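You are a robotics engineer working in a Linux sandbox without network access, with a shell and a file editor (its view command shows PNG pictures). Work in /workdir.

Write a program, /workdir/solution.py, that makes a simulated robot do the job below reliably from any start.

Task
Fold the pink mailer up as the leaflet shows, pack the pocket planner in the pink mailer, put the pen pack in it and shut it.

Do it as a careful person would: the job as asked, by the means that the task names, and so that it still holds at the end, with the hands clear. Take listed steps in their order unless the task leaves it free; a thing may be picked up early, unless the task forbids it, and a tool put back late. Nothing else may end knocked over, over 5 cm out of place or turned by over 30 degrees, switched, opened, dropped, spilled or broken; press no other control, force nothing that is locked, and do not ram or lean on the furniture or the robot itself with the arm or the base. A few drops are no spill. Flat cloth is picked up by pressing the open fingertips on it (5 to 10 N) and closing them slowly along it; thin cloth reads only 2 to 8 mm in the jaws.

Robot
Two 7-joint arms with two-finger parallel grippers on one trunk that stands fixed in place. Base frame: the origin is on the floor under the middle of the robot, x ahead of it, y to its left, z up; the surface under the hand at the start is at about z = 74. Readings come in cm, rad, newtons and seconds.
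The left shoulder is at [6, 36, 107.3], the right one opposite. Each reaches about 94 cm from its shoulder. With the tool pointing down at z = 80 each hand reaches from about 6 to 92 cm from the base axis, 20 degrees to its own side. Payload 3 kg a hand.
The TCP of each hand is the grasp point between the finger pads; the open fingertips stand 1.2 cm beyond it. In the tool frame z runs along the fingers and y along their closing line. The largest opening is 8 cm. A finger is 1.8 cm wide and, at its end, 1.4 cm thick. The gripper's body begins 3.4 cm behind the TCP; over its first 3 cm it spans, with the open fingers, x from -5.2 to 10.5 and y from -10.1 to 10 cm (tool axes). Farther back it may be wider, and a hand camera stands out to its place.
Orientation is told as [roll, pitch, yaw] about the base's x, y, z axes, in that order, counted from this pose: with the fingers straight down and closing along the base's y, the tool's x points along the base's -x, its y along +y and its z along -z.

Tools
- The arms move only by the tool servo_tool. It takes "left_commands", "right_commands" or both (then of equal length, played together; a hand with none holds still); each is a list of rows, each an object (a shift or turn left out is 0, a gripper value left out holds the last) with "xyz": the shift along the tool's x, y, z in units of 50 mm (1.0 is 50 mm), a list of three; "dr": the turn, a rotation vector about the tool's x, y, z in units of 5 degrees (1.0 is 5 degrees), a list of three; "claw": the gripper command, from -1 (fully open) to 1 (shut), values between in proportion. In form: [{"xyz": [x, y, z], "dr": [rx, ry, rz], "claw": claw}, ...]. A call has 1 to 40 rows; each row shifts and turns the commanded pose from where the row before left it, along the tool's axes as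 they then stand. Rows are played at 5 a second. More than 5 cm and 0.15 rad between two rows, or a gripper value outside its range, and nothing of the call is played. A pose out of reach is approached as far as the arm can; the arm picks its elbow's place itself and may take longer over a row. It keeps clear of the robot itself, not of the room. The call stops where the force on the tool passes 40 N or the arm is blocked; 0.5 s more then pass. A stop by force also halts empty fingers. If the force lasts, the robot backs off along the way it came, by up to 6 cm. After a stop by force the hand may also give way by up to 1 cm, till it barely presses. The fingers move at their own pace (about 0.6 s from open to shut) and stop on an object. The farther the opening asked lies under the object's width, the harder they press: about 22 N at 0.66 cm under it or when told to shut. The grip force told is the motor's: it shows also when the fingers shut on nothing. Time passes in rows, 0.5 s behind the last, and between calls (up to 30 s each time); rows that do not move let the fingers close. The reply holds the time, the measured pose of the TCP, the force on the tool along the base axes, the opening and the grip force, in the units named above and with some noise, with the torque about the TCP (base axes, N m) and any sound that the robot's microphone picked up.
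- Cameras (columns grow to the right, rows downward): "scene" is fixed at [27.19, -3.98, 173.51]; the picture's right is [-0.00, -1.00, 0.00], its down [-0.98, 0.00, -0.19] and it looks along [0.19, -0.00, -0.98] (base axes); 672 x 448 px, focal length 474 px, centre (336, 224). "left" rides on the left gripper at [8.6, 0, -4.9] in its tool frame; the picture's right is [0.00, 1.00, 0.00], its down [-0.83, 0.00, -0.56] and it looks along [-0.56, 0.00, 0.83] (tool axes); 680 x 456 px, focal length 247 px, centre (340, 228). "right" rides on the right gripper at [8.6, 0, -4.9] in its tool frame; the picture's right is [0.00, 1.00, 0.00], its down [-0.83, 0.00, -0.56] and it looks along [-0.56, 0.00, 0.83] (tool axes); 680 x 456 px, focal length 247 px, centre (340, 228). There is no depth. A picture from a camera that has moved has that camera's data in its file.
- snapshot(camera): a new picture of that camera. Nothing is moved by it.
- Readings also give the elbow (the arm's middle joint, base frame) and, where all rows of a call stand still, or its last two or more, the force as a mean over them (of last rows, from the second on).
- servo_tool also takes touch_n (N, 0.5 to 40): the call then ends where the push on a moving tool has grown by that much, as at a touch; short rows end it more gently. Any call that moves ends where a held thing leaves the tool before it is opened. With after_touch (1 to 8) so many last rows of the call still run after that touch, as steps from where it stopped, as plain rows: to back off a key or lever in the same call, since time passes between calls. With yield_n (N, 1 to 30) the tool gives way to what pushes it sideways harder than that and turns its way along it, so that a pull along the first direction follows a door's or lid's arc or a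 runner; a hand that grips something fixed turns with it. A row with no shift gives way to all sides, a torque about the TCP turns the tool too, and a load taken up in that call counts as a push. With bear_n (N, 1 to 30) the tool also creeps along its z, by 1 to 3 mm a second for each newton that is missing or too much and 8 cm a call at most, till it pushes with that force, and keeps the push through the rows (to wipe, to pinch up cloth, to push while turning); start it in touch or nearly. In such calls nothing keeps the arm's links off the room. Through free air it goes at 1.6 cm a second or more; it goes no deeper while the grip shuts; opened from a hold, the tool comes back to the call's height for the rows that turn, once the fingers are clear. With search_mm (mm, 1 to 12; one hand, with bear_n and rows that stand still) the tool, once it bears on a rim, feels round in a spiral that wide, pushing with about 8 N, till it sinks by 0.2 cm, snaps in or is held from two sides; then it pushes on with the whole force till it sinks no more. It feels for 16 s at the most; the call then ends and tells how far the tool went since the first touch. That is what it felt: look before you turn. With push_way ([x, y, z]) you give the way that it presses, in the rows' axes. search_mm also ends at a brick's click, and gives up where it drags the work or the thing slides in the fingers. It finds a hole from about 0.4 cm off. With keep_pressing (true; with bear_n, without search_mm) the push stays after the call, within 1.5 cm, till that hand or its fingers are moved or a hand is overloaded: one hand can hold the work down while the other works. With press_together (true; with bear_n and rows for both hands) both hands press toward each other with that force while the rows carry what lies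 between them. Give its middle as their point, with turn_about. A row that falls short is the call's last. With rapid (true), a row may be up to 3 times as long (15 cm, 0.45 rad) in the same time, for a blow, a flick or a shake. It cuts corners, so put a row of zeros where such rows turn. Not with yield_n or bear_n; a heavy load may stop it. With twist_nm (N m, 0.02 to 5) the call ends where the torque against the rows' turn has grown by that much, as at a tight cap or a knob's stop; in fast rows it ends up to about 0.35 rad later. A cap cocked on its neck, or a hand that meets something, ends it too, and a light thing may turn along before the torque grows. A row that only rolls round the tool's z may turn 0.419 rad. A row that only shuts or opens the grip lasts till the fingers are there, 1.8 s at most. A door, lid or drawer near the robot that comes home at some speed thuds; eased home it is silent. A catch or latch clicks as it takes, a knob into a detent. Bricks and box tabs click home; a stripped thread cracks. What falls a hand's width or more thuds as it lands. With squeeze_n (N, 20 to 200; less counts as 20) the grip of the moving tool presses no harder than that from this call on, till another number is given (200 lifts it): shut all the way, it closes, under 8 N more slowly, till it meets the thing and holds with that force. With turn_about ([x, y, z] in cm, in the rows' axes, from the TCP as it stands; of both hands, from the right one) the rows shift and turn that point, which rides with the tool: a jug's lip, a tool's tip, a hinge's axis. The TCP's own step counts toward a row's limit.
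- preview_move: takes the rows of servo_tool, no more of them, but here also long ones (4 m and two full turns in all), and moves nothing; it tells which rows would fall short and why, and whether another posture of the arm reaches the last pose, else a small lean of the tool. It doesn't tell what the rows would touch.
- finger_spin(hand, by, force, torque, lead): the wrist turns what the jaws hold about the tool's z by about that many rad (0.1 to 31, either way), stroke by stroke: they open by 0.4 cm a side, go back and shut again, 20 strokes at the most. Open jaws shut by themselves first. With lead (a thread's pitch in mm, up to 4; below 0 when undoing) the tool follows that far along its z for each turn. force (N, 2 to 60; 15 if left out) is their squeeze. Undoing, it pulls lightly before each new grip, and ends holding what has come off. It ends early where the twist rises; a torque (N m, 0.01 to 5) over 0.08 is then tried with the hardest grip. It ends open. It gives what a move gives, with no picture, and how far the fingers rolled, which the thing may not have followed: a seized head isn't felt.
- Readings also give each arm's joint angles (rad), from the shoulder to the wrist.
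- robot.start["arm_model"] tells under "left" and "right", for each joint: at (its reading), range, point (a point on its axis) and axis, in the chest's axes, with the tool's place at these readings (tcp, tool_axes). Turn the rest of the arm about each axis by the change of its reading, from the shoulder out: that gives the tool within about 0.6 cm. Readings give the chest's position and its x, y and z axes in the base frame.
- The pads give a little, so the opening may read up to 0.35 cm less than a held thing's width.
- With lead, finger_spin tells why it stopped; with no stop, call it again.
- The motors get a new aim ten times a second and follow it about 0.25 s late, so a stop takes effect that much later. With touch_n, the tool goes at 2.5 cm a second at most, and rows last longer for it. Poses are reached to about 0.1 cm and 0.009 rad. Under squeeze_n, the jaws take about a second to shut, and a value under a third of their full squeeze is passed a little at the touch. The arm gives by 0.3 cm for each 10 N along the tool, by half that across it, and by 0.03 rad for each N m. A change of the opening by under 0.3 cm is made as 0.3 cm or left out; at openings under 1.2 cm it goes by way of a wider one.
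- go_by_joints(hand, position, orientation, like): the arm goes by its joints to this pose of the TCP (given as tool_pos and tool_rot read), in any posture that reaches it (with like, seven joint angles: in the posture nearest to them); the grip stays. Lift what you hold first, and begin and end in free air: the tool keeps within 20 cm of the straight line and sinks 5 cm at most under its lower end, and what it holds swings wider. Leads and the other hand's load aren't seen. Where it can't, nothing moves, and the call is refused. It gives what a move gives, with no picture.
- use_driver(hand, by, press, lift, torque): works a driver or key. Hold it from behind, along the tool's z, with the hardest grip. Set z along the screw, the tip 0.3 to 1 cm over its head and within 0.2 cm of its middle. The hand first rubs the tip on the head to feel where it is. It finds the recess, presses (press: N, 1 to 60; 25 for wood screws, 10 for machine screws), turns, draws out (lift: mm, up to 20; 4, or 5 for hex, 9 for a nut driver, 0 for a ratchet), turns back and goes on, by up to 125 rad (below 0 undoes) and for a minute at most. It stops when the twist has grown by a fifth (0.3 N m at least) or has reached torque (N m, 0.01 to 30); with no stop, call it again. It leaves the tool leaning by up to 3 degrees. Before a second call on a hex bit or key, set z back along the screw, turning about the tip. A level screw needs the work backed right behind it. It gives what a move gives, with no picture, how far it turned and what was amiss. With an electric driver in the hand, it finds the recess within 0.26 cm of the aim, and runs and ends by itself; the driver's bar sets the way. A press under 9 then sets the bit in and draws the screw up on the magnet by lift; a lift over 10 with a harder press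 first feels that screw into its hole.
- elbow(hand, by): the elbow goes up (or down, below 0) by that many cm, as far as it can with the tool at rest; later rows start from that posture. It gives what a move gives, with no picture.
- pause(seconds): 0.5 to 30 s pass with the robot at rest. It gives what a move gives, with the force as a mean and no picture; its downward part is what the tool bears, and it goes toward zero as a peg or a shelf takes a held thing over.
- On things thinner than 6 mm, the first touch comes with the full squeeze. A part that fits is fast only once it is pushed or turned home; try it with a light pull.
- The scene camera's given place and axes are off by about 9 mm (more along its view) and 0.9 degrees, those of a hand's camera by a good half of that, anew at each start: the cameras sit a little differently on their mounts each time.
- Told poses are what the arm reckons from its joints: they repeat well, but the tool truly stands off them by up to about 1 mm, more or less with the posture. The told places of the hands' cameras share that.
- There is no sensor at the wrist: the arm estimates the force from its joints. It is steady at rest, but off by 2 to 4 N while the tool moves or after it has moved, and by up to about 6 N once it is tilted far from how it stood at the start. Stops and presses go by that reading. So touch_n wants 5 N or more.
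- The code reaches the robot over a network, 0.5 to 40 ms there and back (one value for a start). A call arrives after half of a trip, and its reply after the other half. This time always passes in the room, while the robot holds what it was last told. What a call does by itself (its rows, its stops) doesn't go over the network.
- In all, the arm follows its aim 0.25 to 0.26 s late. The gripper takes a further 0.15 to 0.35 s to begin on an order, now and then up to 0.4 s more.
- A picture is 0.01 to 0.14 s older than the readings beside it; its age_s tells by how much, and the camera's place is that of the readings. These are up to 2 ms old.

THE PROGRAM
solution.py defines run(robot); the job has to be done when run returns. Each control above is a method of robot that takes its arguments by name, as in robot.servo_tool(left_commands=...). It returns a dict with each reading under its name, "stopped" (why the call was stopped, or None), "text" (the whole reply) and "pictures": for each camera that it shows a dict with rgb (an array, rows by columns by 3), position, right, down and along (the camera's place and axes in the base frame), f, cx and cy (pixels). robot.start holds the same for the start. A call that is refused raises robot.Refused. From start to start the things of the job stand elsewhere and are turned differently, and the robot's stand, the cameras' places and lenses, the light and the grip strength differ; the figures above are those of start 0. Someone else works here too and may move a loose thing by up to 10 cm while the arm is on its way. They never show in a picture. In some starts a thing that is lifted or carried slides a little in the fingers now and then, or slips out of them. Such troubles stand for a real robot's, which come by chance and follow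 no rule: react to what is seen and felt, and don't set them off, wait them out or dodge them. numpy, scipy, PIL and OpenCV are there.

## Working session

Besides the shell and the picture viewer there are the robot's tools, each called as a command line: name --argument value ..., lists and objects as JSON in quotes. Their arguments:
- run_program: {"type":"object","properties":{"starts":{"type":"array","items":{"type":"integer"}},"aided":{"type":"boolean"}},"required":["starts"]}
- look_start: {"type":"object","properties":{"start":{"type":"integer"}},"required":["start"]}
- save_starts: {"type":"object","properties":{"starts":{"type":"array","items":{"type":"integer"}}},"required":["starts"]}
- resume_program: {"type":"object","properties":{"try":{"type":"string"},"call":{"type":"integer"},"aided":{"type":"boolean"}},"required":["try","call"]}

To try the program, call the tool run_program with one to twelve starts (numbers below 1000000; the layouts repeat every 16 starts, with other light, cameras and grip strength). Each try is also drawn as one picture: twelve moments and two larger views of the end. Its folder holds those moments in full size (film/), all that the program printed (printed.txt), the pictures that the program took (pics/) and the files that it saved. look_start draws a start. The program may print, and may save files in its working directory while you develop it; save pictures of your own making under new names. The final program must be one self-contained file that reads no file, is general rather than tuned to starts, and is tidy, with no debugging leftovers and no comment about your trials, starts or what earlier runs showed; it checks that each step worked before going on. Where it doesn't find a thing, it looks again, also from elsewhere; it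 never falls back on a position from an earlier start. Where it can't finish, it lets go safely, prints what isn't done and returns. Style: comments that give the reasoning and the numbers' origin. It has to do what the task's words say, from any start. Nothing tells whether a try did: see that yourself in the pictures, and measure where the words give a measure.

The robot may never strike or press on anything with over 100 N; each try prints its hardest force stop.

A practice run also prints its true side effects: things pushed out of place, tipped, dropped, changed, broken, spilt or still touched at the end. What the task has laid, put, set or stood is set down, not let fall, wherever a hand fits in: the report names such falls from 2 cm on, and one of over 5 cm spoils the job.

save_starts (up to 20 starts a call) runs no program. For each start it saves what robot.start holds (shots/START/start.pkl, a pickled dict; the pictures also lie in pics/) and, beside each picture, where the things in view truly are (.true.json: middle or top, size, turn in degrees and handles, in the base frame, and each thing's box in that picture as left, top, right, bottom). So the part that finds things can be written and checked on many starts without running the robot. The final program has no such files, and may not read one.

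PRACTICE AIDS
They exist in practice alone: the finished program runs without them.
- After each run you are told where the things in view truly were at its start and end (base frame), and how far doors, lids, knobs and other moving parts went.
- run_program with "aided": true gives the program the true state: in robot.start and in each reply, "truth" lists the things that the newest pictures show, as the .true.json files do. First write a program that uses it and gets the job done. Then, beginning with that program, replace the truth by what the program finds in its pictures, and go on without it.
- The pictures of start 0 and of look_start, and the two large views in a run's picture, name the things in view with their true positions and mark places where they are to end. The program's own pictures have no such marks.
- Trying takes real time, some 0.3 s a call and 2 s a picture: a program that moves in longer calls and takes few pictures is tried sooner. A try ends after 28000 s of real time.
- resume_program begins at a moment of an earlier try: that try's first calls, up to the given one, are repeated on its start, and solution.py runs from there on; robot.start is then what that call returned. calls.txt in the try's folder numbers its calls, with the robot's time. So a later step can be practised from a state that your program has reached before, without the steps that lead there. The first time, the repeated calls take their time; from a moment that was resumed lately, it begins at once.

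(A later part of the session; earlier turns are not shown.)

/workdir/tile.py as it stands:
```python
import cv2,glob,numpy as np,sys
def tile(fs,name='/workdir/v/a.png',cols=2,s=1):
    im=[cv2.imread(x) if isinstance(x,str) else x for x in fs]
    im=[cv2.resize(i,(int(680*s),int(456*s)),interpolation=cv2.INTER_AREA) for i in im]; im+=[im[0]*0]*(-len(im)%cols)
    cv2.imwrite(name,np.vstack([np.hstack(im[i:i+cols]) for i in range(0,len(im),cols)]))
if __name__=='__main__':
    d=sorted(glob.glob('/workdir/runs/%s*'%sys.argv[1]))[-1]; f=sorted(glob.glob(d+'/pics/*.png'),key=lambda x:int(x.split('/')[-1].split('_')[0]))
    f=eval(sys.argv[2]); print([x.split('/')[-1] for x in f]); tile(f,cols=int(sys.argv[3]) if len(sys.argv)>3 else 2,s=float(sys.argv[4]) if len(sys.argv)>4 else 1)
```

```bash
cd /workdir; cat st1.py st2.py st3.py
```

```text
def press(b, h, F, p, az, lean, gap, force=20, lean_az=None, high=8):
    R = ori(az, lean, lean_az); p = V(p[0], p[1], BOARD + .9 * abs(sd(lean)))
    b.go({h: [F(p + V(0, 0, high), R, gap), F(p + V(0, 0, .8), R)]})
    b.go({h: [F(p - V(0, 0, force / 25), R)]}, step=.4)
def release(b, h, up=8):
    p, R = b.cmd[h]
    b.go({h: [(p + V(0, 0, 1.5), R, None), (p + V(0, 0, up), R, None)]}, step=2)
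def lift_edge(b, h, E, r, lean=12, bite=.4, top=55, say=None):
    """E: origin on the hinge, the panel reaches out along -y to r. Ends with the panel at 50 degrees on the finger."""
    g = 6.5; w = g / 2 + .7
    A = V(-.9, -w, 0); B = V(-.9, w, 0)
    def P(x, a, rr): return V(x, -rr * cd(a), rr * sd(a))
    def Q(lean, roll, yaw): return Rz(yaw) @ Ry(-roll) @ ori(-90, lean)
    def finger(pt): 
        p, R = b.pose(h); return E.local(p + R @ (pt + V(0, 0, TIP)))
    R = Q(-lean, -4, 6); rr = r - bite; out = P(w, 0, r + .6)
    b.go({h: [E(out + V(0, 0, 3), R, g, A), E(out + V(0, 0, .5), R, g, A)]})
    b.go({h: [E(out + V(0, 0, -.1), R, g, A), E(P(w, 0, rr) + V(0, 0, -.05), R, g, A)]}, step=.25, say=say)
    b.go({h: [E(P(w, 8 * t, rr), Q(-lean, -4 + 5 * t, 6), g, A) for t in (.25, .5, .75, 1)]}, say=say)
    at = finger(A); sag = V(0, 0, rr * sd(8) - at[2])
    edge = np.hypot(at[1], at[2]) - .18
    if say is not None: print(' edge %.2f' % (edge - r), end='')
    a1 = np.degrees(.95 / r); roll = 4
    rr = edge - bite + .1
    b.go({h: [E(P(w, a1, rr) + sag, Q(-lean, roll, y), g, A) for y in (6, 3, 1, -1)]}, say=say)
    way = []
    for a in span(a1, top, 2.5):
        u = np.interp(a, [30, 50], [1, 0])
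        way.append(E(P(-w, a, rr - .15 + np.interp(a, [25, 45], [0, bite - .1])) + sag * u, Q(np.interp(a, [20, 55], [-lean, 40]), roll * u, np.interp(a, [a1, a1 + 6], [-2, -6]) * u), g, B - V(0, 0, .55)))
    b.go({h: way}, turn=.09, say=say)
def wall_way(E, a0, a1, r=4.8):
    way = []
    for a in span(a0, a1, 5):
        way.append(E(V(0, -r * cd(a) - .15 * sd(a), .15 + r * sd(a) - .15 * cd(a)), ori(-90, 40), None, FRONT))
    return way
def cage(b, F, yaw0, site, turn, end=None, z=.12, step=.7):
    """One stroke. site: where the pivot is turned; returns the turn made"""
    pivot = V(0, 4.5, 0); best = None
    for s in (1, -1):
        P = [V(-s * 14.6, -7.2, 0), V(s * 8.85, 22.7, 0)]
        for L, R in (P, P[::-1]):
            psi = wrap(yaw0 + np.degrees(np.arctan2(*(L - R)[1::-1])) - 90)
            if not -68 <= psi <= 45: continue
            t = np.clip(psi + turn, -68, 45) - psi
            score = abs(t) - .05 * abs(psi + t + 10)
            if best is None or score > best[0]: best = (score, t, L, R)
    _, t, L, R = best
    def at(p, a): G = Frame((p[0], p[1], 74), Rz(yaw0 + a)); return G.sub(-pivot)
    az = {h: min((0, 180), key=lambda a: max(abs(twist(h, *G(q, ori(a))[:2])) for G in (F, at(site, t / 2), at(site, t)))) for h, q in (('left', L), ('right', R))}
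    def both(Gs, z, out=0): return {h: [G(q + out * np.sign(q) + V(0, 0, z), ori(az[h]), 0) for G in Gs] for h, q in (('left', L), ('right', R))}
    b.travel(both([F], 12)); b.go(both([F], .8)); b.go(both([F], z), step=.4, say='down')
    b.go(both([at(site, 0)], z), step=step, ok=True, say='slid')
    Gs = [at(site, a) for a in span(0, t, 5)]
    if end is not None and abs(t - turn) < 1: Gs.append(at(end, t))
    b.go(both(Gs, z), step=step, ok=True, say='turned')
    b.go(both(Gs[-1:], .4, 1), step=.5); b.go(both(Gs[-1:], 12, 1))
    return t
def front_wall(b, F):
    E = F.sub((0, -5.4, 0))
    b.travel({'left': [F((0, -20, 15), ori(-90))], 'right': [F((0, 10, 15), ori(90))]})
    press(b, 'right', F, (0, 2.5), 90, 22, 6, 25)
    b.snap('left')
    for i in range(4):
        lift_edge(b, 'left', E, 5.75); b.say('lift')
        if b.ang()['F'] > 30: break
        b.go({'left': [E((0, -7, 6), ori(-90))]})
    b.go({'left': wall_way(E, 60, 125)}, say='over')
    b.pause(3)
    b.go({'left': wall_way(E, 120, 65) + [E((0, -6, 9), ori(-90, 20))]}, say='front')
    release(b, 'right')
def swing(G, B, A, short=0, gap=None, out=0):
    K = Frame(G.pt((0, 5.4, .145)), G.M @ Rx(-B)).sub((0, short - 5.4, -.145))
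    return grip(K, gap, out, A, 13, 2.5)
def back_wall(b, F, A0=75):
    G = F.mirror(-1)
    b.travel({'right': [F((3, 25, 15), ori(90))], 'left': [swing(G, 0, A0, 0, 4, 8)]})
    b.go({'left': [swing(G, 0, A0, 0, 4)]})
    b.go({'left': [swing(G, 0, A0, 0, 0)]}, hold=3, say='pinch')
    press(b, 'right', F, (1, 20.7), 90, 25, 6, 22)
    K = [(0, A0, 0), (10, 75, .3), (25, 70, .35), (45, 45, .3), (65, 10, .25), (95, -20, .25)]
    b.go({'left': [swing(G, *q) for q in blend(K, 5)]}, say='95')
    b.go({'right': [F((1, 21.5, 3), ori(90, 25)), F((1, 45, 14), ori(90, 20))]}, say='free')
    b.go({'left': [swing(G, *q) for q in blend([(95, -20, .25), (115, -10, .3), (137, -5, .35)], 5)]}, say='137')
    b.pause(8)
    b.go({'left': [swing(G, *q) for q in blend([(137, -5, .35), (100, 0, .1), (80, 15, 0), (40, 55, 0), (0, 90, 0)], 5)]}, say='back')
def carry(b, h, F, to, yaw):
    p, R = b.cmd[h]; K = Frame((*to, 74), Rz(yaw)); yaw0 = azimuth(F.M[:, 0]); turn = wrap(yaw - yaw0); way = []
    for t in span(0, 1, .2):
        N = Frame(F.o + (K.o - F.o) * t, Rz(yaw0 + turn * t))
        way.append((N.pt(F.local(p) + V(0, 0, .4)), N.M @ F.M.T @ R, None))
    b.go({h: way + [(K.pt(F.local(p)), way[-1][1], None)]}, step=2.5)
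    b.F = K; b.yaw = yaw; b.say('carried')
    return K
def handover(b, to, G):
    """hand 'to' takes the front wall on the -x side of G; the other lets go"""
    other = H[to == 'left']
    b.travel({to: [grip(G, 2.5, 16)]}, out=True)
    b.go({to: [grip(G, 2.5)]})
    b.go({to: [grip(G, 0)]}, hold=2)
    p, R = b.cmd[other]
    b.go({other: [(p, R, 2.5)]}, hold=1)
    b.go({other: [(p - 6 * R[:, 2], R, None), (G.pt((18, -5, 16)), R, None)]}, say='handed')
def grip(G, gap=None, out=0, wall=90, lean=25, z=3.25):
    """holder on the front wall, on the -x side of G"""
    W = Frame(G.pt((-5, -5.4, .145)), G.M @ Rx(90 - wall)); R = ori(180, lean)
    return W(V(0, 0, z) - out * R[:, 2], R, gap)
INNER = V(0, 4.7, 0)
def ear_way(G, s, y0, a0, a1, lean=0, r=3.7, z=2.6, up=0):
    """s = -1: front ear, +1: back ear"""
    way = []
    for e in span(a0, a1, 7.5):
        u, n = V(cd(e), -s * sd(e), 0), V(-sd(e), -s * cd(e), 0)
        way.append(G(V(8.48, y0, z + up) + r * u - (.145 + .7 * abs(sd(e)) + .9 * abs(cd(e))) * n, ori(-90, lean), 8, INNER))
    return way
def front_ear(b, h, G, top=160):
    b.travel({h: ear_way(G, -1, -5.4, -15, -15, up=10) + ear_way(G, -1, -5.4, -15, -15)})
    b.go({h: ear_way(G, -1, -5.4, -15, top)}, say='fe')
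    b.pause(4)
    b.go({h: ear_way(G, -1, -5.4, top, 65) + ear_way(G, -1, -5.4, 65, 65, up=7)}, say='fe back')
def back_ear(b, h, G, top=160):
    def fork(e, out=0, side=0):
        R = ori(-.6 * e, np.interp(e, [25, 65], [35, 17])); u, n = V(cd(e), -sd(e), 0), V(-sd(e), -cd(e), 0)
        return G(V(8.48, 6.4, 3.2) + 3.6 * u + side * n - out * R[:, 2], R, 4)
    b.travel({h: [fork(0, 12)]}, out=True)
    b.go({h: [fork(0)]}, say='fork')
    b.go({h: [fork(e, 0, 1.85) for e in span(0, 85, 7)]}, say='be1')
    b.go({h: [fork(e, 0, 1.85) for e in span(80, 50, 7)] + [fork(45), fork(45, 7)]}, say='be1 back')
    b.go({h: ear_way(G, 1, 6.3, 25, 25, 20, 4, up=6)}, hold=2)
    b.go({h: ear_way(G, 1, 6.3, 25, 25, 20, 4) + ear_way(G, 1, 6.1, 30, top, 20)}, say='be2')
    b.pause(4)
    b.go({h: ear_way(G, 1, 6.1, top, 65, 20) + ear_way(G, 1, 6.1, 65, 65, 20, up=7)}, say='be back')
def chain(O, phi, r):
    """point r along the inner wall's outer face"""
    d = lambda a: V(cd(a), 0, sd(a))
    return V(8.82, 0, .145) + 5.9 * d(O) + .67 * d(O + phi / 2) + r * d(O + phi) + .145 * d(O + phi - 90)
def side_wall(b, ho, h, G, far=14.7):
    def rolled(a): return Frame(G.pt((-far, 0, 0)), G.M @ Ry(-a)).sub((far, 0, 0))
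    def finger(K, p, lean, gap, edge): return K(p, ori(-90 + .5 * max(lean - 10, 0), lean, 0), gap, V(0, gap / 2 + 1.4 * edge, 0))
    roll = np.degrees(7 / (21.07 + far)); K = rolled(roll); e = G.local(K.pt((21.07, 0, 0)))
    b.travel({h: [finger(G, e + V(2.5, 0, 9), 35, 0, 1)]}, out=True)
    b.go({ho: [grip(K)], h: [finger(G, e + V(2.5, 0, 5), 35, 0, 1)]}, say='rolled')
    b.go({h: [finger(G, e + V(1.5, 0, -2.2), 35, 0, 1), finger(G, e + V(-.9, 0, -2.2), 35, 0, 1)]}, step=1, say='under')
    Q = blend([(roll, 5, 0), (roll / 2, 25, 8), (0, 50, 20), (0, 75, 35)], 5)
    b.go({ho: [grip(rolled(a)) for a, O, phi in Q], h: [finger(rolled(a), chain(O, phi, 4.4), np.interp(O, [40, 75], [35, 10]), 0, 1) for a, O, phi in Q]}, say='raised')
    b.go({h: [finger(G, chain(O, phi, 4.4), lean, gap, 1) for O, phi, lean, gap in blend([(75, 35, 10, 0), (90, 50, 0, 6), (90, 90, 0, 7)], 5)]}, say='level')
    if h == 'right': b.wing_out(h, touching=True)
    way = []
    for beta in span(0, 60, 7.5):
        p = chain(90, 90 + beta, np.interp(beta, [0, 30, 60], [3.4, 4.2, 3.7]))
        way.append(finger(G, p, 0, np.interp(beta, [0, 45, 60], [7, 10.3 - p[0], 9.8 - p[0]]) if beta > 0 else 7, 0))
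    b.go({h: way[:5]}, step=.5, say='30'); b.go({h: way[5:]}, step=.5, say='60')
    latch(b, h, G)
def latch(b, h, G):
    def at(x, z, g=None, tw=0): return G((x, 0, z), ori(-90 + tw), g)
    heard = 0
    def go(way, name, **kw):
        nonlocal heard
        b.go({h: way}, say=name, ok=True, **kw); heard += b.last['text'].count('click')
    def depth(): return G.local(b.tip(h))[2]
    go([at(7.9, 2.8, 3.6), at(7.9, 2.7, 3), at(7.9, 2.6, 2.3)], 'near', step=.3, hold=1)
    def bear_down(x, deep):
        go([at(x, 2.3, 2.3), at(x, .9)], 'press', step=.3, hold=10)
        for k in range(4):
            if depth() < deep: break
            go([at(x - .5, .85), at(x + .5, .85, None, 5), at(x - .5, .85), at(x + .5, .85, None, -5)] * 2 + [at(x, .9)], 'rock', step=.35, hold=8)
        go([at(x, 2.2)], 'unload', step=.4)
    for i in range(4):
        bear_down(7.9, 1.8)
        for x, gap in ((8.7, 1.0), (8.48, .5), (8.7, 1.0), (8.48, .5)):
            go([at(8.48, 2.2, 1.5), at(x, 2.6, gap)], 'pinch', step=.2, hold=3)
            go([at(x, 2.4, gap), at(x, .7 if gap > .9 else 1)] * 2, 'cycle', step=.5)
            if heard >= 2: break
        go([at(8.48, 2.3)], 'unload')
        if heard >= 2: break
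    go([at(8.48, 2.3, 2.3)], 'open', hold=2)
    bear_down(8.48, 1.62)
    go([at(8.5, 9)], 'up')
    b.travel({h: [G((16, 0, 14), ori(-90))]})
def nudge(b, h, G, y=3):
    R = ori(0, 25)
    b.travel({h: [G((15, 3, 18), R, 0), G((15, 16, 19), R), G((6, 16, 19), R)]})
    b.go({h: [G((6, y, 19), R)]}, step=1.5, say='nudged')
    b.go({h: [G((6, 12, 19), R)]}, step=.6, say='eased')
    b.go({h: [G((18, 12, 19), R)]})
```

```bash
cd /workdir; cat st4.py; for f in e17 e25 e32 e33 e34; do echo "#### $f"; cat $f.py; done
```

```text
def item_frame(b, name):
    t = b.T[name]; return Frame(t["centre"], Rz(t['yaw']))
def pick(b, I, width, s, lean):
    """grip s from the middle, camera outboard"""
    R = ori(180, lean); tip = V(-s, 0, -.1 + .5 * sd(lean))
    I = min((I, I.sub(turn=180)), key=lambda K: abs(twist('right', *K(tip, R)[:2]) - 0))
    b.travel({'right': [I(tip + V(0, 0, 14), R, min(8, width + 2.2))]})
    b.go({'right': [I(tip + V(0, 0, 2), R), I(tip, R)]}, step=2)
    b.go({'right': [I(tip, R, 0)]}, hold=4, say='gripped')
    b.go({'right': [I(tip + V(0, 0, 2), R), I(tip + V(0, 0, 16), R)]}, step=2.5, say='lifted')
    def held(F, c, Ri, gap=None): return F(V(*c) + Ri @ tip, Ri @ R, gap)
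    return held
def pack(b, F, I, width, s, c, pitch, roll):
    held = pick(b, I, width, s, pitch); Ri = Ry(pitch) @ Rx(roll); c = V(*c); up = V(0, 0, 1)
    b.travel({'right': [held(F, c + 13 * up + V(-2, 0, 0), Ri), held(F, c + 6 * up, Ri)]}, out=True)
    b.go({'right': [held(F, c + 2 * up, Ri), held(F, c, Ri)]}, step=.8, say='in')
    b.go({'right': [held(F, c, Ri, width + .7)]}, hold=4, say='open', ok=True)
    b.go({'right': [held(F, c + 3 * up, Ri), held(F, c + 14 * up + V(-2, 0, 0), Ri)]}, step=2, say='out')
def lean_out(b, h, G):
    b.go({h: [grip(G, 1.3)]}, hold=2, ok=True)
    b.go({h: [grip(G.sub((-.2, 0, 0)), 1.3, lean=35, z=4.1)]})
    b.go({h: [grip(G.sub((-.2, 0, 0)), 0, lean=35, z=4.1)]}, hold=3, say='regrip')
def let_go(b, h, G):
    p, R = b.cmd[h]
    b.go({h: [(p, R, 2.5)]}, hold=1, ok=True)
    b.go({h: [(p - 6 * R[:, 2], R, None), (G.pt((20, -7, 16)), R, None)]}, say='let go')
def on_lid(L, r, off=0): return V(0, 5.4 - r * sd(L) + off * cd(L), 6.05 + r * cd(L) + off * sd(L))
def on_tuck(L, T, d, off=0): return on_lid(L, 10.48) + d * V(0, -sd(L + T), cd(L + T)) + off * V(0, cd(L + T), sd(L + T))
def pin(b, h, G, force=24):
    def at(up, out=0): return G((8.95 + out, 0, 6.1 + up), ori(0, 44), 6.2)
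    b.travel({h: [at(7, 8), at(.8)]}, out=True)
    rest = b.force(h)[2]; z = -.3
    for i in range(3):
        b.go({h: [at(z)]}, step=.3, hold=3, say='pinned')
        short = force - (b.force(h)[2] - rest)
        if short < 4: break
        z -= min(short, 18) / 32
def unpin(b, h, G):
    b.go({h: [G((9.2, 0, 7.2), ori(0, 44)), G((18, 3, 18), ori(0, 44))]}, step=2.5)
def start_wings(b, F, top=110, rest=60):
    G = {'left': F, 'right': F.mirror(-1)}
    def at(h, W, gap=None, out=0):
        R = Rz(-W) @ ori(0, 45)
        return G[h](V(7.67 + 3.4 * cd(W), 5.4 - 3.4 * sd(W), 12.3) - out * R[:, 2], R, gap)
    b.travel({h: [at(h, 0, 4, 10), at(h, 0, 4)] for h in H}, out=True)
    b.go({h: [at(h, 0, 0)] for h in H}, hold=3, say='wings held')
    for h in H:
        b.go({h: [at(h, W) for W in span(0, top, 7)]}, say='wing', ok=True)
        b.pause(3)
        b.go({h: [at(h, W) for W in span(top, 45 if h == 'left' else rest, 7)]}, ok=True)
    b.go({'left': [at('left', W) for W in span(45, rest, 7)]}, ok=True)
    b.go({h: [at(h, rest, 2.5)] for h in H}, hold=2, ok=True)
    b.go({h: [at(h, rest, 2.5, 6), at(h, 30, 2.5, 12)] for h in H}, say='wings free')
def crease_wings(b, F, top=148):
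    G = {'left': F, 'right': F.mirror(-1)}
    def both(path): return {h: [G[h]((x + .38, y - gap / 2, z), ori(0, 65), gap) for x, y, z, gap in path] for h in H}
    def push(W):
        d = np.interp(W, [80, 100, 120], [3.8, 3.2, 3.8])
        y = 5.4 - d * sd(W) + .145 * cd(W) + np.interp(W, [70, 100], [1.4, 0])
        back = y + 4.2 if W <= 100 else np.interp(W, [100, 115], [6.4, 5.55])
        return 7.67 + d * cd(W) + .145 * sd(W), back, 11.5, back - y
    x, y, z, gap = push(40)
    b.travel(both([(x + 8, y, z + 4, gap), (x, y, z, gap)]), out=True)
    b.go(both([push(W) for W in span(45, 100, 7)]), say='100', ok=True)
    b.go(both([push(W) for W in span(103, 120, 3)]), say='120', ok=True)
    b.go(both([push(W) for W in span(123, top, 3)]), hold=2, say='top', ok=True)
    b.pause(4); b.say()
    b.go(both([push(W) for W in span(top - 4, 70, 4)]), ok=True)
    b.go(both([(x + 8, y, z + 4, None)]) if 0 else both([(x + 8, y, z + 4, gap)]), say='wings back')
def fold_tuck(b, h, G, L1=-90, T1=118):
    def at(L, T, gap=None, out=0): return G(on_tuck(L, T, 2.2 + out) + V(1.5, 0, 0), Rx(L + T) @ ori(0), gap)
    b.travel({h: [at(0, 0, 4, 8), at(0, 0, 4)]}, out=True)
    b.go({h: [at(0, 0, 0)]}, hold=3, say='tuck held')
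    b.go({h: [at(*q) for q in blend([(0, 0), (-45, 50)], 5)]}, say='tuck', ok=True)
    b.go({h: [at(*q) for q in blend([(-45, 50), (L1, T1)], 5)]}, say='tuck', ok=True)
    b.pause(3)
    b.go({h: [at(*q) for q in blend([(L1, T1), (-52, 68)], 5)]}, ok=True)
    b.go({h: [at(-52, 68, 3)]}, hold=2, ok=True)
    b.go({h: [at(-52, 68, 3, 9)]}, say='tuck free')
def raise_lid(b, h, G, top=62):
    def at(L, up=0):
        p = on_lid(L, 8.28, .145) if L > 0 else on_lid(L, 10.48) + V(0, .145, -np.interp(L, [-50, 0], [1.2, 2.2]))
        return G(p + V(3, 0, up), ori(-90, np.interp(L, [-30, -10], [-12, 0])), 0, -FRONT)
    b.travel({h: [at(-68, 12), at(-68)]}, out=True)
    b.go({h: [at(L) for L in span(-60, top, 7.5)]}, say='lid up')
    b.pause(3); b.say()
    b.go({h: [at(L) for L in span(top, 10, 7.5)] + [at(10, 7), G((8, -8, 22), ori(-90))]}, say='lid free')
def back_stop(b, h, G):
    def at(out, up=0): return G((2.6, 5.55 + out, 5.1 + up), ori(90, 38), 8, FRONT)
    b.travel({h: [at(4, 12), at(1.5)]}, out=True)
    b.go({h: [at(0)]}, step=.6, say='backed')
    return {h: [at(2), at(4, 10)]}
def shut(b, h, G, away, L0=20, Tin=117, gap=5.5):
    def fork(L, T, up=0):
        p = on_tuck(L, T, np.interp(T, [90, 115], [4, 3.2]) if L < 55 else 3.2, .145)
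        height = (p - on_lid(L, 0, .145)) @ V(0, cd(L), sd(L))
        tilt = max(4, np.degrees(np.arcsin(min(1, -height / gap))) - L)
        return G(p + V(2.5, 0, up), Rx(tilt) @ ori(0), gap, V(0, gap / 2, 0))
    def lid(L, r, up=0): return G(on_lid(L, r, .145) + V(2.5, 0, up), Rx(np.interp(L, [68, 80], [3, 0])) @ ori(0), None, V(0, -gap / 2, 0))
    b.travel({h: [fork(L0, 66, 8), fork(L0, 66, 2)]}, out=True)
    b.go({h: [fork(*q) for q in blend([(L0, 60), (L0, 66), (L0 + 14, 80), (L0 + 18, 90)], 4)]}, say='on roof')
    b.go({h: [fork(*q) for q in blend([(L0 + 18, 90), (45, 105), (52, Tin)], 4)]}, hold=2, say='folded')
    b.go({h: [fork(*q) for q in blend([(52, Tin), (62, Tin - 2)], 2)]}, say='entered')
    b.go({h: [fork(*q) for q in blend([(62, Tin - 2), (68, 107)], 2)]}, say='entered')
    b.go({h: [lid(68, 5.5), lid(72, 8.6)]}, step=1, turn=.08, say='let tuck')
    b.go({h: [lid(L, 8.6) for L in span(74, 92, 3)]}, hold=2, say='down')
    b.pause(5); b.say()
    b.go({h: [lid(90, 8.6, u) for u in (1, 2)] + [lid(90, 14, 12)]}, say='off')
    b.go(away)
#### e17
def main(b):
    F = b.overview()
    for i in range(4):
        cage(b, F, b.yaw, (56, 18), wrap(178 - b.yaw), (54, 18)); F = b.overview(V(54,18,0)); print(F.o, b.yaw)
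        if abs(wrap(b.yaw - 178)) < 6: break
    front_wall(b, F); F = b.frame()
    b.travel({'right':[F((0,25,15),ori(90))],'left':[F((0,-10,15),ori(0))]}); b.snap('left'); F = b.frame()
    back_wall(b, F)
    b.snap('left'); b.say('end')
#### e25
def main(b):
    F = b.F = Frame((55, 15, 74), Rz(90)); b.yaw = 90
    F = carry(b, 'left', F, (55, 15), 97)
    for s, ho, h in ((1, 'right', 'left'), (-1, 'left', 'right')):
        G = F.mirror(s); handover(b, ho, G); back_ear(b, h, G); front_ear(b, h, G)
    for s, ho, h in ((1, 'right', 'left'), (-1, 'left', 'right')):
        G = F.mirror(s); handover(b, ho, G)
        if s == 1: nudge(b, h, G)
        side_wall(b, ho, h, G, 14.7 if s == 1 else 8.97)
    b.snap('right'); b.say('end')
#### e32
def main(b):
    F = b.F = Frame((55, 15, 74), Rz(97)); b.yaw = 97
    b.travel({'right': [F((-26, 0, 18), ori(-90))]})
    F = carry(b, 'left', F, (55, 5), 90); G = F.mirror(-1)
    let_go(b, 'left', F)
    start_wings(b, F); b.snap('left'); F = b.frame(); print(F.o, b.yaw)
    crease_wings(b, F); b.snap('left'); F = b.frame(); print(F.o, b.yaw); G = F.mirror(-1)
    pin(b, 'left', F)
    fold_tuck(b, 'right', G); b.snap('right'); b.say()
#### e33
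SITE0=((55,5),90); A0={'lid':-51,'tuck flap':66,'left lid wing':88,'right lid wing':88}
def HANDS(F): return {'left':F((9.2,0,7.2),ori(0,44),6.2),'right':F((-1.5,10.6,25),ori(180),3)}
def main(b):
    F = b.F = Frame((54.3, 4.9, 74), Rz(91)); b.yaw = 91; G = F.mirror(-1)
    if 'mysim' in globals(): F = b.frame(); G = F.mirror(-1); pin(b, 'left', F)
    for n, q in (('pocket planner', (5.6, 3.8, (0, .45, 3.05), 17, 8)), ('pen pack', (4.2, 3.3, (.3, .8, 3.6), 0, 13.5))):
        b.travel({'right': [(V(58, -26, 100), ori(-90, 25), 8)]}); b.snap('right')
        pack(b, F, item_frame(b, n), *q); b.snap('right')
        for n in ('pocket planner', 'pen pack'):
            if n in b.T: print(n, F.local(b.T[n]['centre']), b.T[n]['yaw'] - b.yaw, b.T[n]['tilt'])
    unpin(b, 'left', F); F = b.frame(); G = F.mirror(-1); pin(b, 'left', F, 20); raise_lid(b, 'right', G)
    b.snap('right'); shut(b, 'right', G); unpin(b, 'left', F); b.snap('right'); b.pause(10); b.snap('left'); b.say('end')
#### e34
SITE0=((55,5),90); A0={'lid':-51,'tuck flap':66,'left lid wing':88,'right lid wing':88}
def HANDS(F): return {'left':F((9.2,0,7.2),ori(0,44),6.2),'right':F((-4.7,.9,17.5),ori(180),4)}
def main(b):
    F = b.F = Frame((54.2, 4.8, 74), Rz(91)); b.yaw = 91
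    if 'mysim' in globals(): F = b.frame(); pin(b, 'left', F)
    raise_lid(b, 'right', F.mirror(-1))
    unpin(b, 'left', F); b.snap('left'); F = b.frame(); G = F.mirror(-1)
    away = back_stop(b, 'left', F)
    shut(b, 'right', G, away, b.ang()['L']); b.snap('right'); b.pause(20); b.snap('left'); b.say('end')
```

```bash
cd /workdir; cat p/a_base.py p/b_shapes.py p/c_vision.py; cat c2.py
```

```text
import cv2
import numpy as np
from scipy import ndimage
from scipy.optimize import least_squares
from scipy.spatial.transform import Rotation

# ---------------------------------------------------------------- geometry
# Lengths are in cm and angles in degrees unless a name says otherwise.

TABLE = 74.0                    # height of the work top
HANDS = ('left', 'right')
DOWN = np.diag([-1., 1., -1.])  # the tool's axes where its orientation reads zero
TIP = 1.23                      # the fingertips stand this far beyond the TCP


class Trouble(Exception):
    """A step has not worked."""


def V(*values):
    return np.array(values, float)


def sin(angle):
    return np.sin(np.radians(angle))


def cos(angle):
    return np.cos(np.radians(angle))


def turned(vector):
    """Rotation matrix of a rotation vector in degrees."""
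    return cv2.Rodrigues(np.radians(V(*vector)))[0]


def Rx(angle):
    return turned((angle, 0, 0))


def Ry(angle):
    return turned((0, angle, 0))


def Rz(angle):
    return turned((0, 0, angle))


def wrap(angle):
    return (angle + 180) % 360 - 180


def azimuth(vector):
    return np.degrees(np.arctan2(vector[1], vector[0]))


def span(first, last, step):
    """From first to last in equal steps no longer than step."""
    return np.linspace(first, last, int(np.ceil(abs(last - first) / step - 1e-9)) + 1)


def blend(keys, step):
    """Values along the polyline through keys (the first left out), none changing by more than step."""
    keys = np.array(keys, float)
    return [a + (b - a) * t for a, b in zip(keys, keys[1:]) for t in span(0, 1, step / max(step, np.abs(b - a).max()))[1:]]


def axes(heading, lean=0, toward=None):
    """Tool axes: fingers down and camera toward heading, then leant by lean, by default to the camera's side."""
    toward = heading if toward is None else toward
    return Rz(toward) @ Ry(lean) @ Rz(heading - toward - 180) @ DOWN


class Frame:
    """Axes in which moves are planned. Mirrored, it turns a move for one side of the mailer into that for the other."""

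    def __init__(self, origin, matrix):
        self.origin, self.matrix = V(*origin), matrix

    def point(self, local):
        return self.origin + self.matrix @ V(*local)

    def local(self, point):
        return self.matrix.T @ (V(*point) - self.origin)

    def child(self, origin=(0, 0, 0), matrix=np.eye(3)):
        return Frame(self.point(origin), self.matrix @ matrix)

    def side(self, sign):
        return self.child(matrix=np.diag([sign, 1., 1.]))

    def __call__(self, place, tool, gap=None, spot=(0, 0, 0)):
        """Waypoint (TCP, axes, opening) that puts spot (tool axes, from between the fingertips) at place."""
        tcp = self.point(V(*place) - tool @ (V(*spot) + V(0, 0, TIP)))
        return tcp, self.matrix @ tool @ np.diag([1, np.sign(np.linalg.det(self.matrix)), 1]), gap


def on_table(x, y, yaw=0):
    return Frame((x, y, TABLE), Rz(yaw))


# ---------------------------------------------------------------- shapes
# The mailer's frame has its origin under the middle of the floor, x along the length and y toward the lid. Its sides
# are named +1 and -1 after their x. The die line is measured from top views of the flat blank. Every crease lies in the
# middle of the board, and its angle counts from flat toward the inside of the box.

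BOARD = .29
HALF = BOARD / 2
END, SIDE = 5.4, 8.82           # creases round the floor: front and back wall at y = -/+ END, side walls at x = -/+ SIDE
EAR_X, WING_X = 8.48, 7.67      # creases of the ears and of the lid's wings
WALL, ROLL, LID = 5.9, .67, 10.48   # height of back and side walls, width of a side wall's top, depth of the lid
RIM = HALF + WALL               # height of the lid's hinge
PLANNER, PENS = (10, 5.6, 1.7), (11, 4.2, 1.7)


def die_line():
    """Panels as name: (parent, point of the crease, its axis, outline on the flat blank), parents first."""
    def whole(half):
        return half + [(-x, y) for x, y in half[::-1]]

    panels = {
        'floor': (None, None, None, whole([(SIDE, -END), (SIDE, END)])),
        'front': ('floor', (0, -END), (-1, 0), whole([(0.1, -9.95), (.85, -10.3), (1.2, -11.15), (EAR_X, -11.15), (EAR_X, -END)])),
        'back': ('floor', (0, END), (1, 0), whole([(EAR_X, END), (EAR_X, 11.3)])),
        'lid': ('back', (0, 11.3), (1, 0), whole([(WING_X, 11.3), (WING_X, 21.78)])),
        'tuck': ('lid', (0, 21.78), (1, 0), whole([(7.25, 21.78), (7.25, 24.9), (7, 26), (6.2, 26.8), (5.1, 27.08)]))}
    ear = [(EAR_X, 5.65), (13.02, 5.65), (13.42, 6.05), (13.42, 9.37), (11.02, 10.8), (EAR_X, 10.97)]
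    wing = [(WING_X, 11.6), (8.8, 11.87), (9.7, 12.41), (10.6, 13.32), (12.68, 15.95), (12.68, 19.4), (WING_X, 21.13)]
    for s in (1, -1):
        for name, parent, outline in (
                ('front ear', 'front', [(x, -y) for x, y in ear[::-1]]), ('back ear', 'back', ear), ('wing', 'lid', wing),
                ('outer', 'floor', [(SIDE, -5.49), (14.72, -5.49), (14.72, 5.49), (SIDE, 5.49)]),
                ('top', ('outer', s), [(14.72, -5.03), (15.39, -5.03), (15.39, 5.03), (14.72, 5.03)]),
                ('inner', ('top', s), [(15.39, -5.03), (21.07, -4.77), (21.07, 4.77), (15.39, 5.03)])):
            panels[name, s] = parent, (s * outline[0][0], 0), (0, -s), [(s * x, y) for x, y in outline[::s]]
    return panels


class Mailer:
    """The mailer as pink faces. Its state holds x, y, yaw and the angle of each panel that isn't flat."""
    colour = 'pink'
    panels = die_line()

    def __init__(self):
        # Two faces a panel, each anticlockwise from outside. The cut edges show white fluting, so they are left out.
        self.flat, self.faces, count = {}, [], 0
        for name, (_, _, _, outline) in self.panels.items():
            self.flat[name] = V(*[(x, y, HALF) for x, y in outline], *[(x, y, -HALF) for x, y in outline[::-1]])
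            self.faces += list(count + np.arange(2 * len(outline)).reshape(2, -1))
            count += 2 * len(outline)

    def corners(self, state):
        poses = {'floor': (Rz(state['yaw']), V(state['x'], state['y'], TABLE + HALF))}
        for name, (parent, point, axis, _) in self.panels.items():
            if parent:
                (matrix, shift), fold = poses[parent], turned(V(*axis, 0) * state.get(name, 0))
                poses[name] = matrix @ fold, shift + matrix @ (V(*point, 0) - fold @ V(*point, 0))
        return np.vstack([self.flat[name] @ matrix.T + shift for name, (matrix, shift) in poses.items()])


def block(xs, ys, zs):
    return V(*[(x, y, z) for x in xs for y in ys for z in zs])


class Item:
    """A thing to pack, as a block. Its state holds x, y, z of the middle and yaw, with pitch and roll if it is tilted."""
    colour = 'other'
    faces = [np.array(f) for f in ((0, 1, 3, 2), (4, 6, 7, 5), (0, 4, 5, 1), (2, 3, 7, 6), (0, 2, 6, 4), (1, 5, 7, 3))]

    def __init__(self, name, size):
        self.name, self.size = name, V(*size)

    @staticmethod
    def frame(state):
        return Frame((state['x'], state['y'], state['z']), Rz(state['yaw']) @ Ry(state.get('pitch', 0)) @ Rx(state.get('roll', 0)))

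    def corners(self, state):
        frame = self.frame(state)
        return block(*[(-s / 2, s / 2) for s in self.size]) @ frame.matrix.T + frame.origin


def hand_blocks(gap):
    """Blocks round fingers, body, camera and wrist in tool axes, a little larger than they are."""
    fingers = [np.vstack([block((-1.2, 1.2), (s * (gap / 2 - .3), s * (gap / 2 + 1.7)), (TIP + .3, -.7)),
                          block((-1.4, 1.4), (s * gap / 2, s * (gap / 2 + 3)), (-1.9, -3.6))]) for s in (1, -1)]
    return fingers, [block((-2.5, 2.5), (-10.6, 10.6), (-3.1, -10)), block((-5.6, 11.8), (-2.2, 2.2), (-4, -10.5)),
                     block((-5.5, 5.5), (-5.5, 5.5), (-10, -24))]


# ---------------------------------------------------------------- seeing

class View:
    """A picture of a hand's camera, sorted by colour, with the parts that the hands hide."""

    def __init__(self, picture, mount, blocks):
        self.picture, self.mount = picture, mount
        # Log ratios of red and blue to green hardly change with shade. The table, most of every picture, gives the
        # white balance: it is set to (.21, -.36), where pink lies at (.28, .05), grey at (.04, -.05) and green below u = 0.
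        logs = np.log(cv2.GaussianBlur(picture['rgb'].astype(np.float32), (0, 0), .7) + 6)
        u, v = logs[..., 0] - logs[..., 1], logs[..., 2] - logs[..., 1]
        table = (u > .1) & (v < -.25)
        if table.sum() > 5000:
            u, v = u - np.median(u[table]) + .21, v - np.median(v[table]) - .36
        pink = np.clip(.5 + np.minimum((u - .16) / .16, (v + .3 * u + .08) / .3), 0, 1)
        wood = np.clip(.5 + np.minimum((u - .07) / .16, (-.23 - v) / .16), 0, 1)
        self.shares = {'pink': pink, 'wood': wood, 'other': np.clip(1 - pink - wood, 0, 1), 'green': (u < -.03) & (v < -.08)}
        hidden = np.zeros(u.shape, np.uint8)
        for corners in blocks:
            if (self.in_camera(corners)[:, 2] > 1).all():
                cv2.fillConvexPoly(hidden, cv2.convexHull(self.project(corners).astype(np.int32)), 1)
        self.clear = hidden == 0

    def camera(self):
        """Place and axes (columns: right, down, along) as told, corrected by the mount's turn and shift."""
        told = V(*[self.picture[key] for key in ('right', 'down', 'along')]).T
        return self.picture['position'] + told @ self.mount[3:], told @ turned(self.mount[:3])

    def in_camera(self, points):
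        place, matrix = self.camera()
        return (points - place) @ matrix

    def project(self, points):
        p = self.in_camera(points)
        return p[:, :2] / np.maximum(p[:, 2:], 1) * self.picture['f'] + (self.picture['cx'] - .5, self.picture['cy'] - .5)

    def lift(self, pixels, height):
        """The points at this height that the pixels show."""
        place, matrix = self.camera()
        rays = (np.array(pixels) - (self.picture['cx'] - .5, self.picture['cy'] - .5)) / self.picture['f']
        rays = np.c_[rays, np.ones(len(rays))] @ matrix.T
        return place + rays * (height - place[2]) / np.minimum(rays[:, 2:], -.05)

    @staticmethod
    def sample(image, pixels):
        return ndimage.map_coordinates(image.astype(np.float32), [pixels[..., 1], pixels[..., 0]], order=1)

    def draw(self, shape, corners):
        """The shape's mask, the pixels of its corners and the faces that look at the camera."""
        pixels = self.project(corners)
        mask, facing = np.zeros(self.clear.shape, np.uint8), []
        for face in shape.faces:
            if cv2.contourArea(pixels[face].astype(np.float32), True) < 0:
                cv2.fillPoly(mask, [np.round(pixels[face] * 8).astype(np.int32)], 1, shift=3)
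                facing.append(face)
        return cv2.morphologyEx(mask, cv2.MORPH_CLOSE, np.ones((3, 3))) > 0, pixels, facing

    def edges(self, shape, corners, reach):
        """Points of the shape's outline (as weights of its corners), their normals and where the picture has the edge."""
        mask, pixels, facing = self.draw(shape, corners)
        weights, normals = [np.zeros((0, len(corners)))], [np.zeros((0, 2))]
        for face in facing:
            for i, j in zip(face, np.roll(face, -1)):
                along = pixels[j] - pixels[i]
                length = np.hypot(*along)
                t = np.arange(2, min(length, 900) - 2, 4) / max(length, 1)
                weights.append(np.zeros((len(t), len(corners))))
                weights[-1][:, i], weights[-1][:, j] = 1 - t, t
                normals.append(np.tile(V(-along[1], along[0]) / max(length, 1), (len(t), 1)))
        weights, normals = np.vstack(weights), np.vstack(normals)
        offsets = np.arange(-reach - 4, reach + 4) + .5
        lines = self.project(weights @ corners)[:, None] + normals[:, None] * offsets[:, None]
        drawn = self.sample(mask, lines[:, reach + 1:reach + 9])
        keep = (drawn[:, :2].min(1) > .5) & (drawn[:, -2:].max(1) < .5) & (self.sample(self.clear, lines).min(1) > .99)
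        weights, normals, lines = weights[keep], normals[keep], lines[keep]
        # The edge is the nearest fall from four pixels of the colour to four without it. The colour's sum over those
        # eight places it to a part of a pixel.
        sums = np.cumsum(np.pad(self.sample(self.shares[shape.colour], lines), ((0, 0), (1, 0))), 1)
        inside, outside = sums[:, 4:-4] - sums[:, :-8], sums[:, 8:] - sums[:, 4:-4]
        best = np.argmax(inside - outside - np.abs(np.arange(-reach, reach + 1)) / reach, 1)
        inside, outside = (part[np.arange(len(best)), best] for part in (inside, outside))
        found = inside - outside > 2
        targets = lines[:, reach + 4] + normals * (best - reach - .5 + inside + outside - 4)[:, None]
        return weights[found], normals[found], targets[found], len(found)


def fit(views, shape, state, free, reaches=(20, 10, 5, 4), mounts=()):
    """Moves the shape's outline onto the edges in the views, by the free parts of the state and the given mounts.

    Returns the state and the share of the visible outline that lies within two pixels of an edge."""
    state = {key: 0 for key in free} | state
    first = V(*[state[key] for key in free], *np.ravel(mounts), 0)
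    # Weak pulls keep what the views don't show where it was. The last unknown is how far blur has spread the colour.
    pull = V(*[.5 if key in ('x', 'y', 'z') else .1 for key in free], *[2] * (6 * len(mounts)), 2)

    def misfit(values):
        state.update(zip(free, values))
        for mount, part in zip(mounts, values[len(free):-1].reshape(-1, 6)):
            mount[:] = part
        corners = shape.corners(state)
        gaps = [((view.project(weights @ corners) - targets) * normals).sum(1) + values[-1]
                for view, (weights, normals, targets, _) in zip(views, matches)]
        return np.concatenate(gaps + [pull * (values - first)])

    values = first
    for reach in reaches:
        matches = [view.edges(shape, shape.corners(state), reach) for view in views]
        values = least_squares(misfit, values, loss='soft_l1' if reach > 5 else 'cauchy', f_scale=max(.7, reach / 10), max_nfev=12).x
        gaps = misfit(values)[:-len(values)]
    return state, (np.abs(gaps) < 2).sum() / max(40, sum(match[3] for match in matches))


def largest_patch(mask):
    _, labels, stats, _ = cv2.connectedComponentsWithStats(cv2.morphologyEx(mask.astype(np.uint8), cv2.MORPH_CLOSE, np.ones((7, 7))))
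    return labels == 1 + np.argmax(stats[1:, cv2.CC_STAT_AREA]) if len(stats) > 1 else mask


def overlap(view, shape, state, patch):
    """Intersection over union of the drawn shape and a patch of the picture."""
    mask = view.draw(shape, shape.corners(state))[0] & view.clear
    return (mask & patch).sum() / max(1, (mask | patch).sum())


def search(view, shape, state, patch, yaws):
    """The state in which the shape covers the patch best: at each yaw its centroid is moved onto the patch's."""
    def centre(mask):
        moments = cv2.moments(mask.astype(np.uint8))
        return view.lift([V(moments['m10'], moments['m01']) / max(1, moments['m00'])], TABLE + 2)[0]

    goal, tries = centre(patch), []
    for yaw in yaws:
        trial = state | {'x': goal[0], 'y': goal[1], 'yaw': yaw}
        for _ in range(3):
            shift = goal - centre(view.draw(shape, shape.corners(trial))[0] & view.clear)
            trial = trial | {'x': trial['x'] + shift[0], 'y': trial['y'] + shift[1]}
        tries.append(trial)
    return max(tries, key=lambda trial: overlap(view, shape, trial, patch))
import pickle,glob,json,time
from tile import tile
for f in ('a_base','b_shapes','c_vision'): exec(open(f'p/{f}.py').read())
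np.set_printoptions(precision=2,suppress=True,linewidth=200)
M=Mailer(); ims=[]
def blocks(r,h):
    out=[]
    for k in HANDS:
        R=Rotation.from_euler('xyz',r[k+'_tool_rot']).as_matrix()@DOWN; f,b=hand_blocks(r[k+'_finger_gap'])
        out+=[c@R.T+r[k+'_tool_pos'] for c in f+(b if k!=h else [])]
    return out
def overlay(v,shape,st):
    im=np.ascontiguousarray(v.picture['rgb'][...,::-1]); im[~v.clear]//=2
    m=v.draw(shape,shape.corners(st))[0]; im[m&~ndimage.binary_erosion(m)]=(255,0,0)
    for t in v.edges(shape,shape.corners(st),4)[2]: im[int(round(t[1])),int(round(t[0]))]=(0,255,0)
    return im
if __name__=='__main__':
  for i in range(16):
    s=pickle.load(open(f'shots/{i}/start.pkl','rb')); t0=time.time()
    T={t['name']:t for t in json.load(open(f'shots/{i}/pics/000_scene.true.json'))['things']+json.load(open(f'shots/{i}/pics/000_left.true.json'))['things']}['pink mailer']
    v=View(s['pictures']['left'],np.zeros(6),blocks(s,'left')); patch=largest_patch((v.shares['pink']>.5)&v.clear)
    st=search(v,M,{},patch,range(0,360,10)); st,q=fit([v],M,st,('x','y','yaw'))
    st2,q2=fit([v],M,st,('x','y','yaw'),mounts=[v.mount])
    print(i,T['centre'][2],V(st['x']-T['centre'][0],st['y']-T['centre'][1],wrap(st['yaw']-T['yaw'])),'%.2f %.2f iou %.3f'%(q,q2,overlap(v,M,st2,patch)),v.mount,'%.1fs'%(time.time()-t0))
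    ims.append(overlay(v,M,st2))
  tile(ims[:4],cols=2)
```

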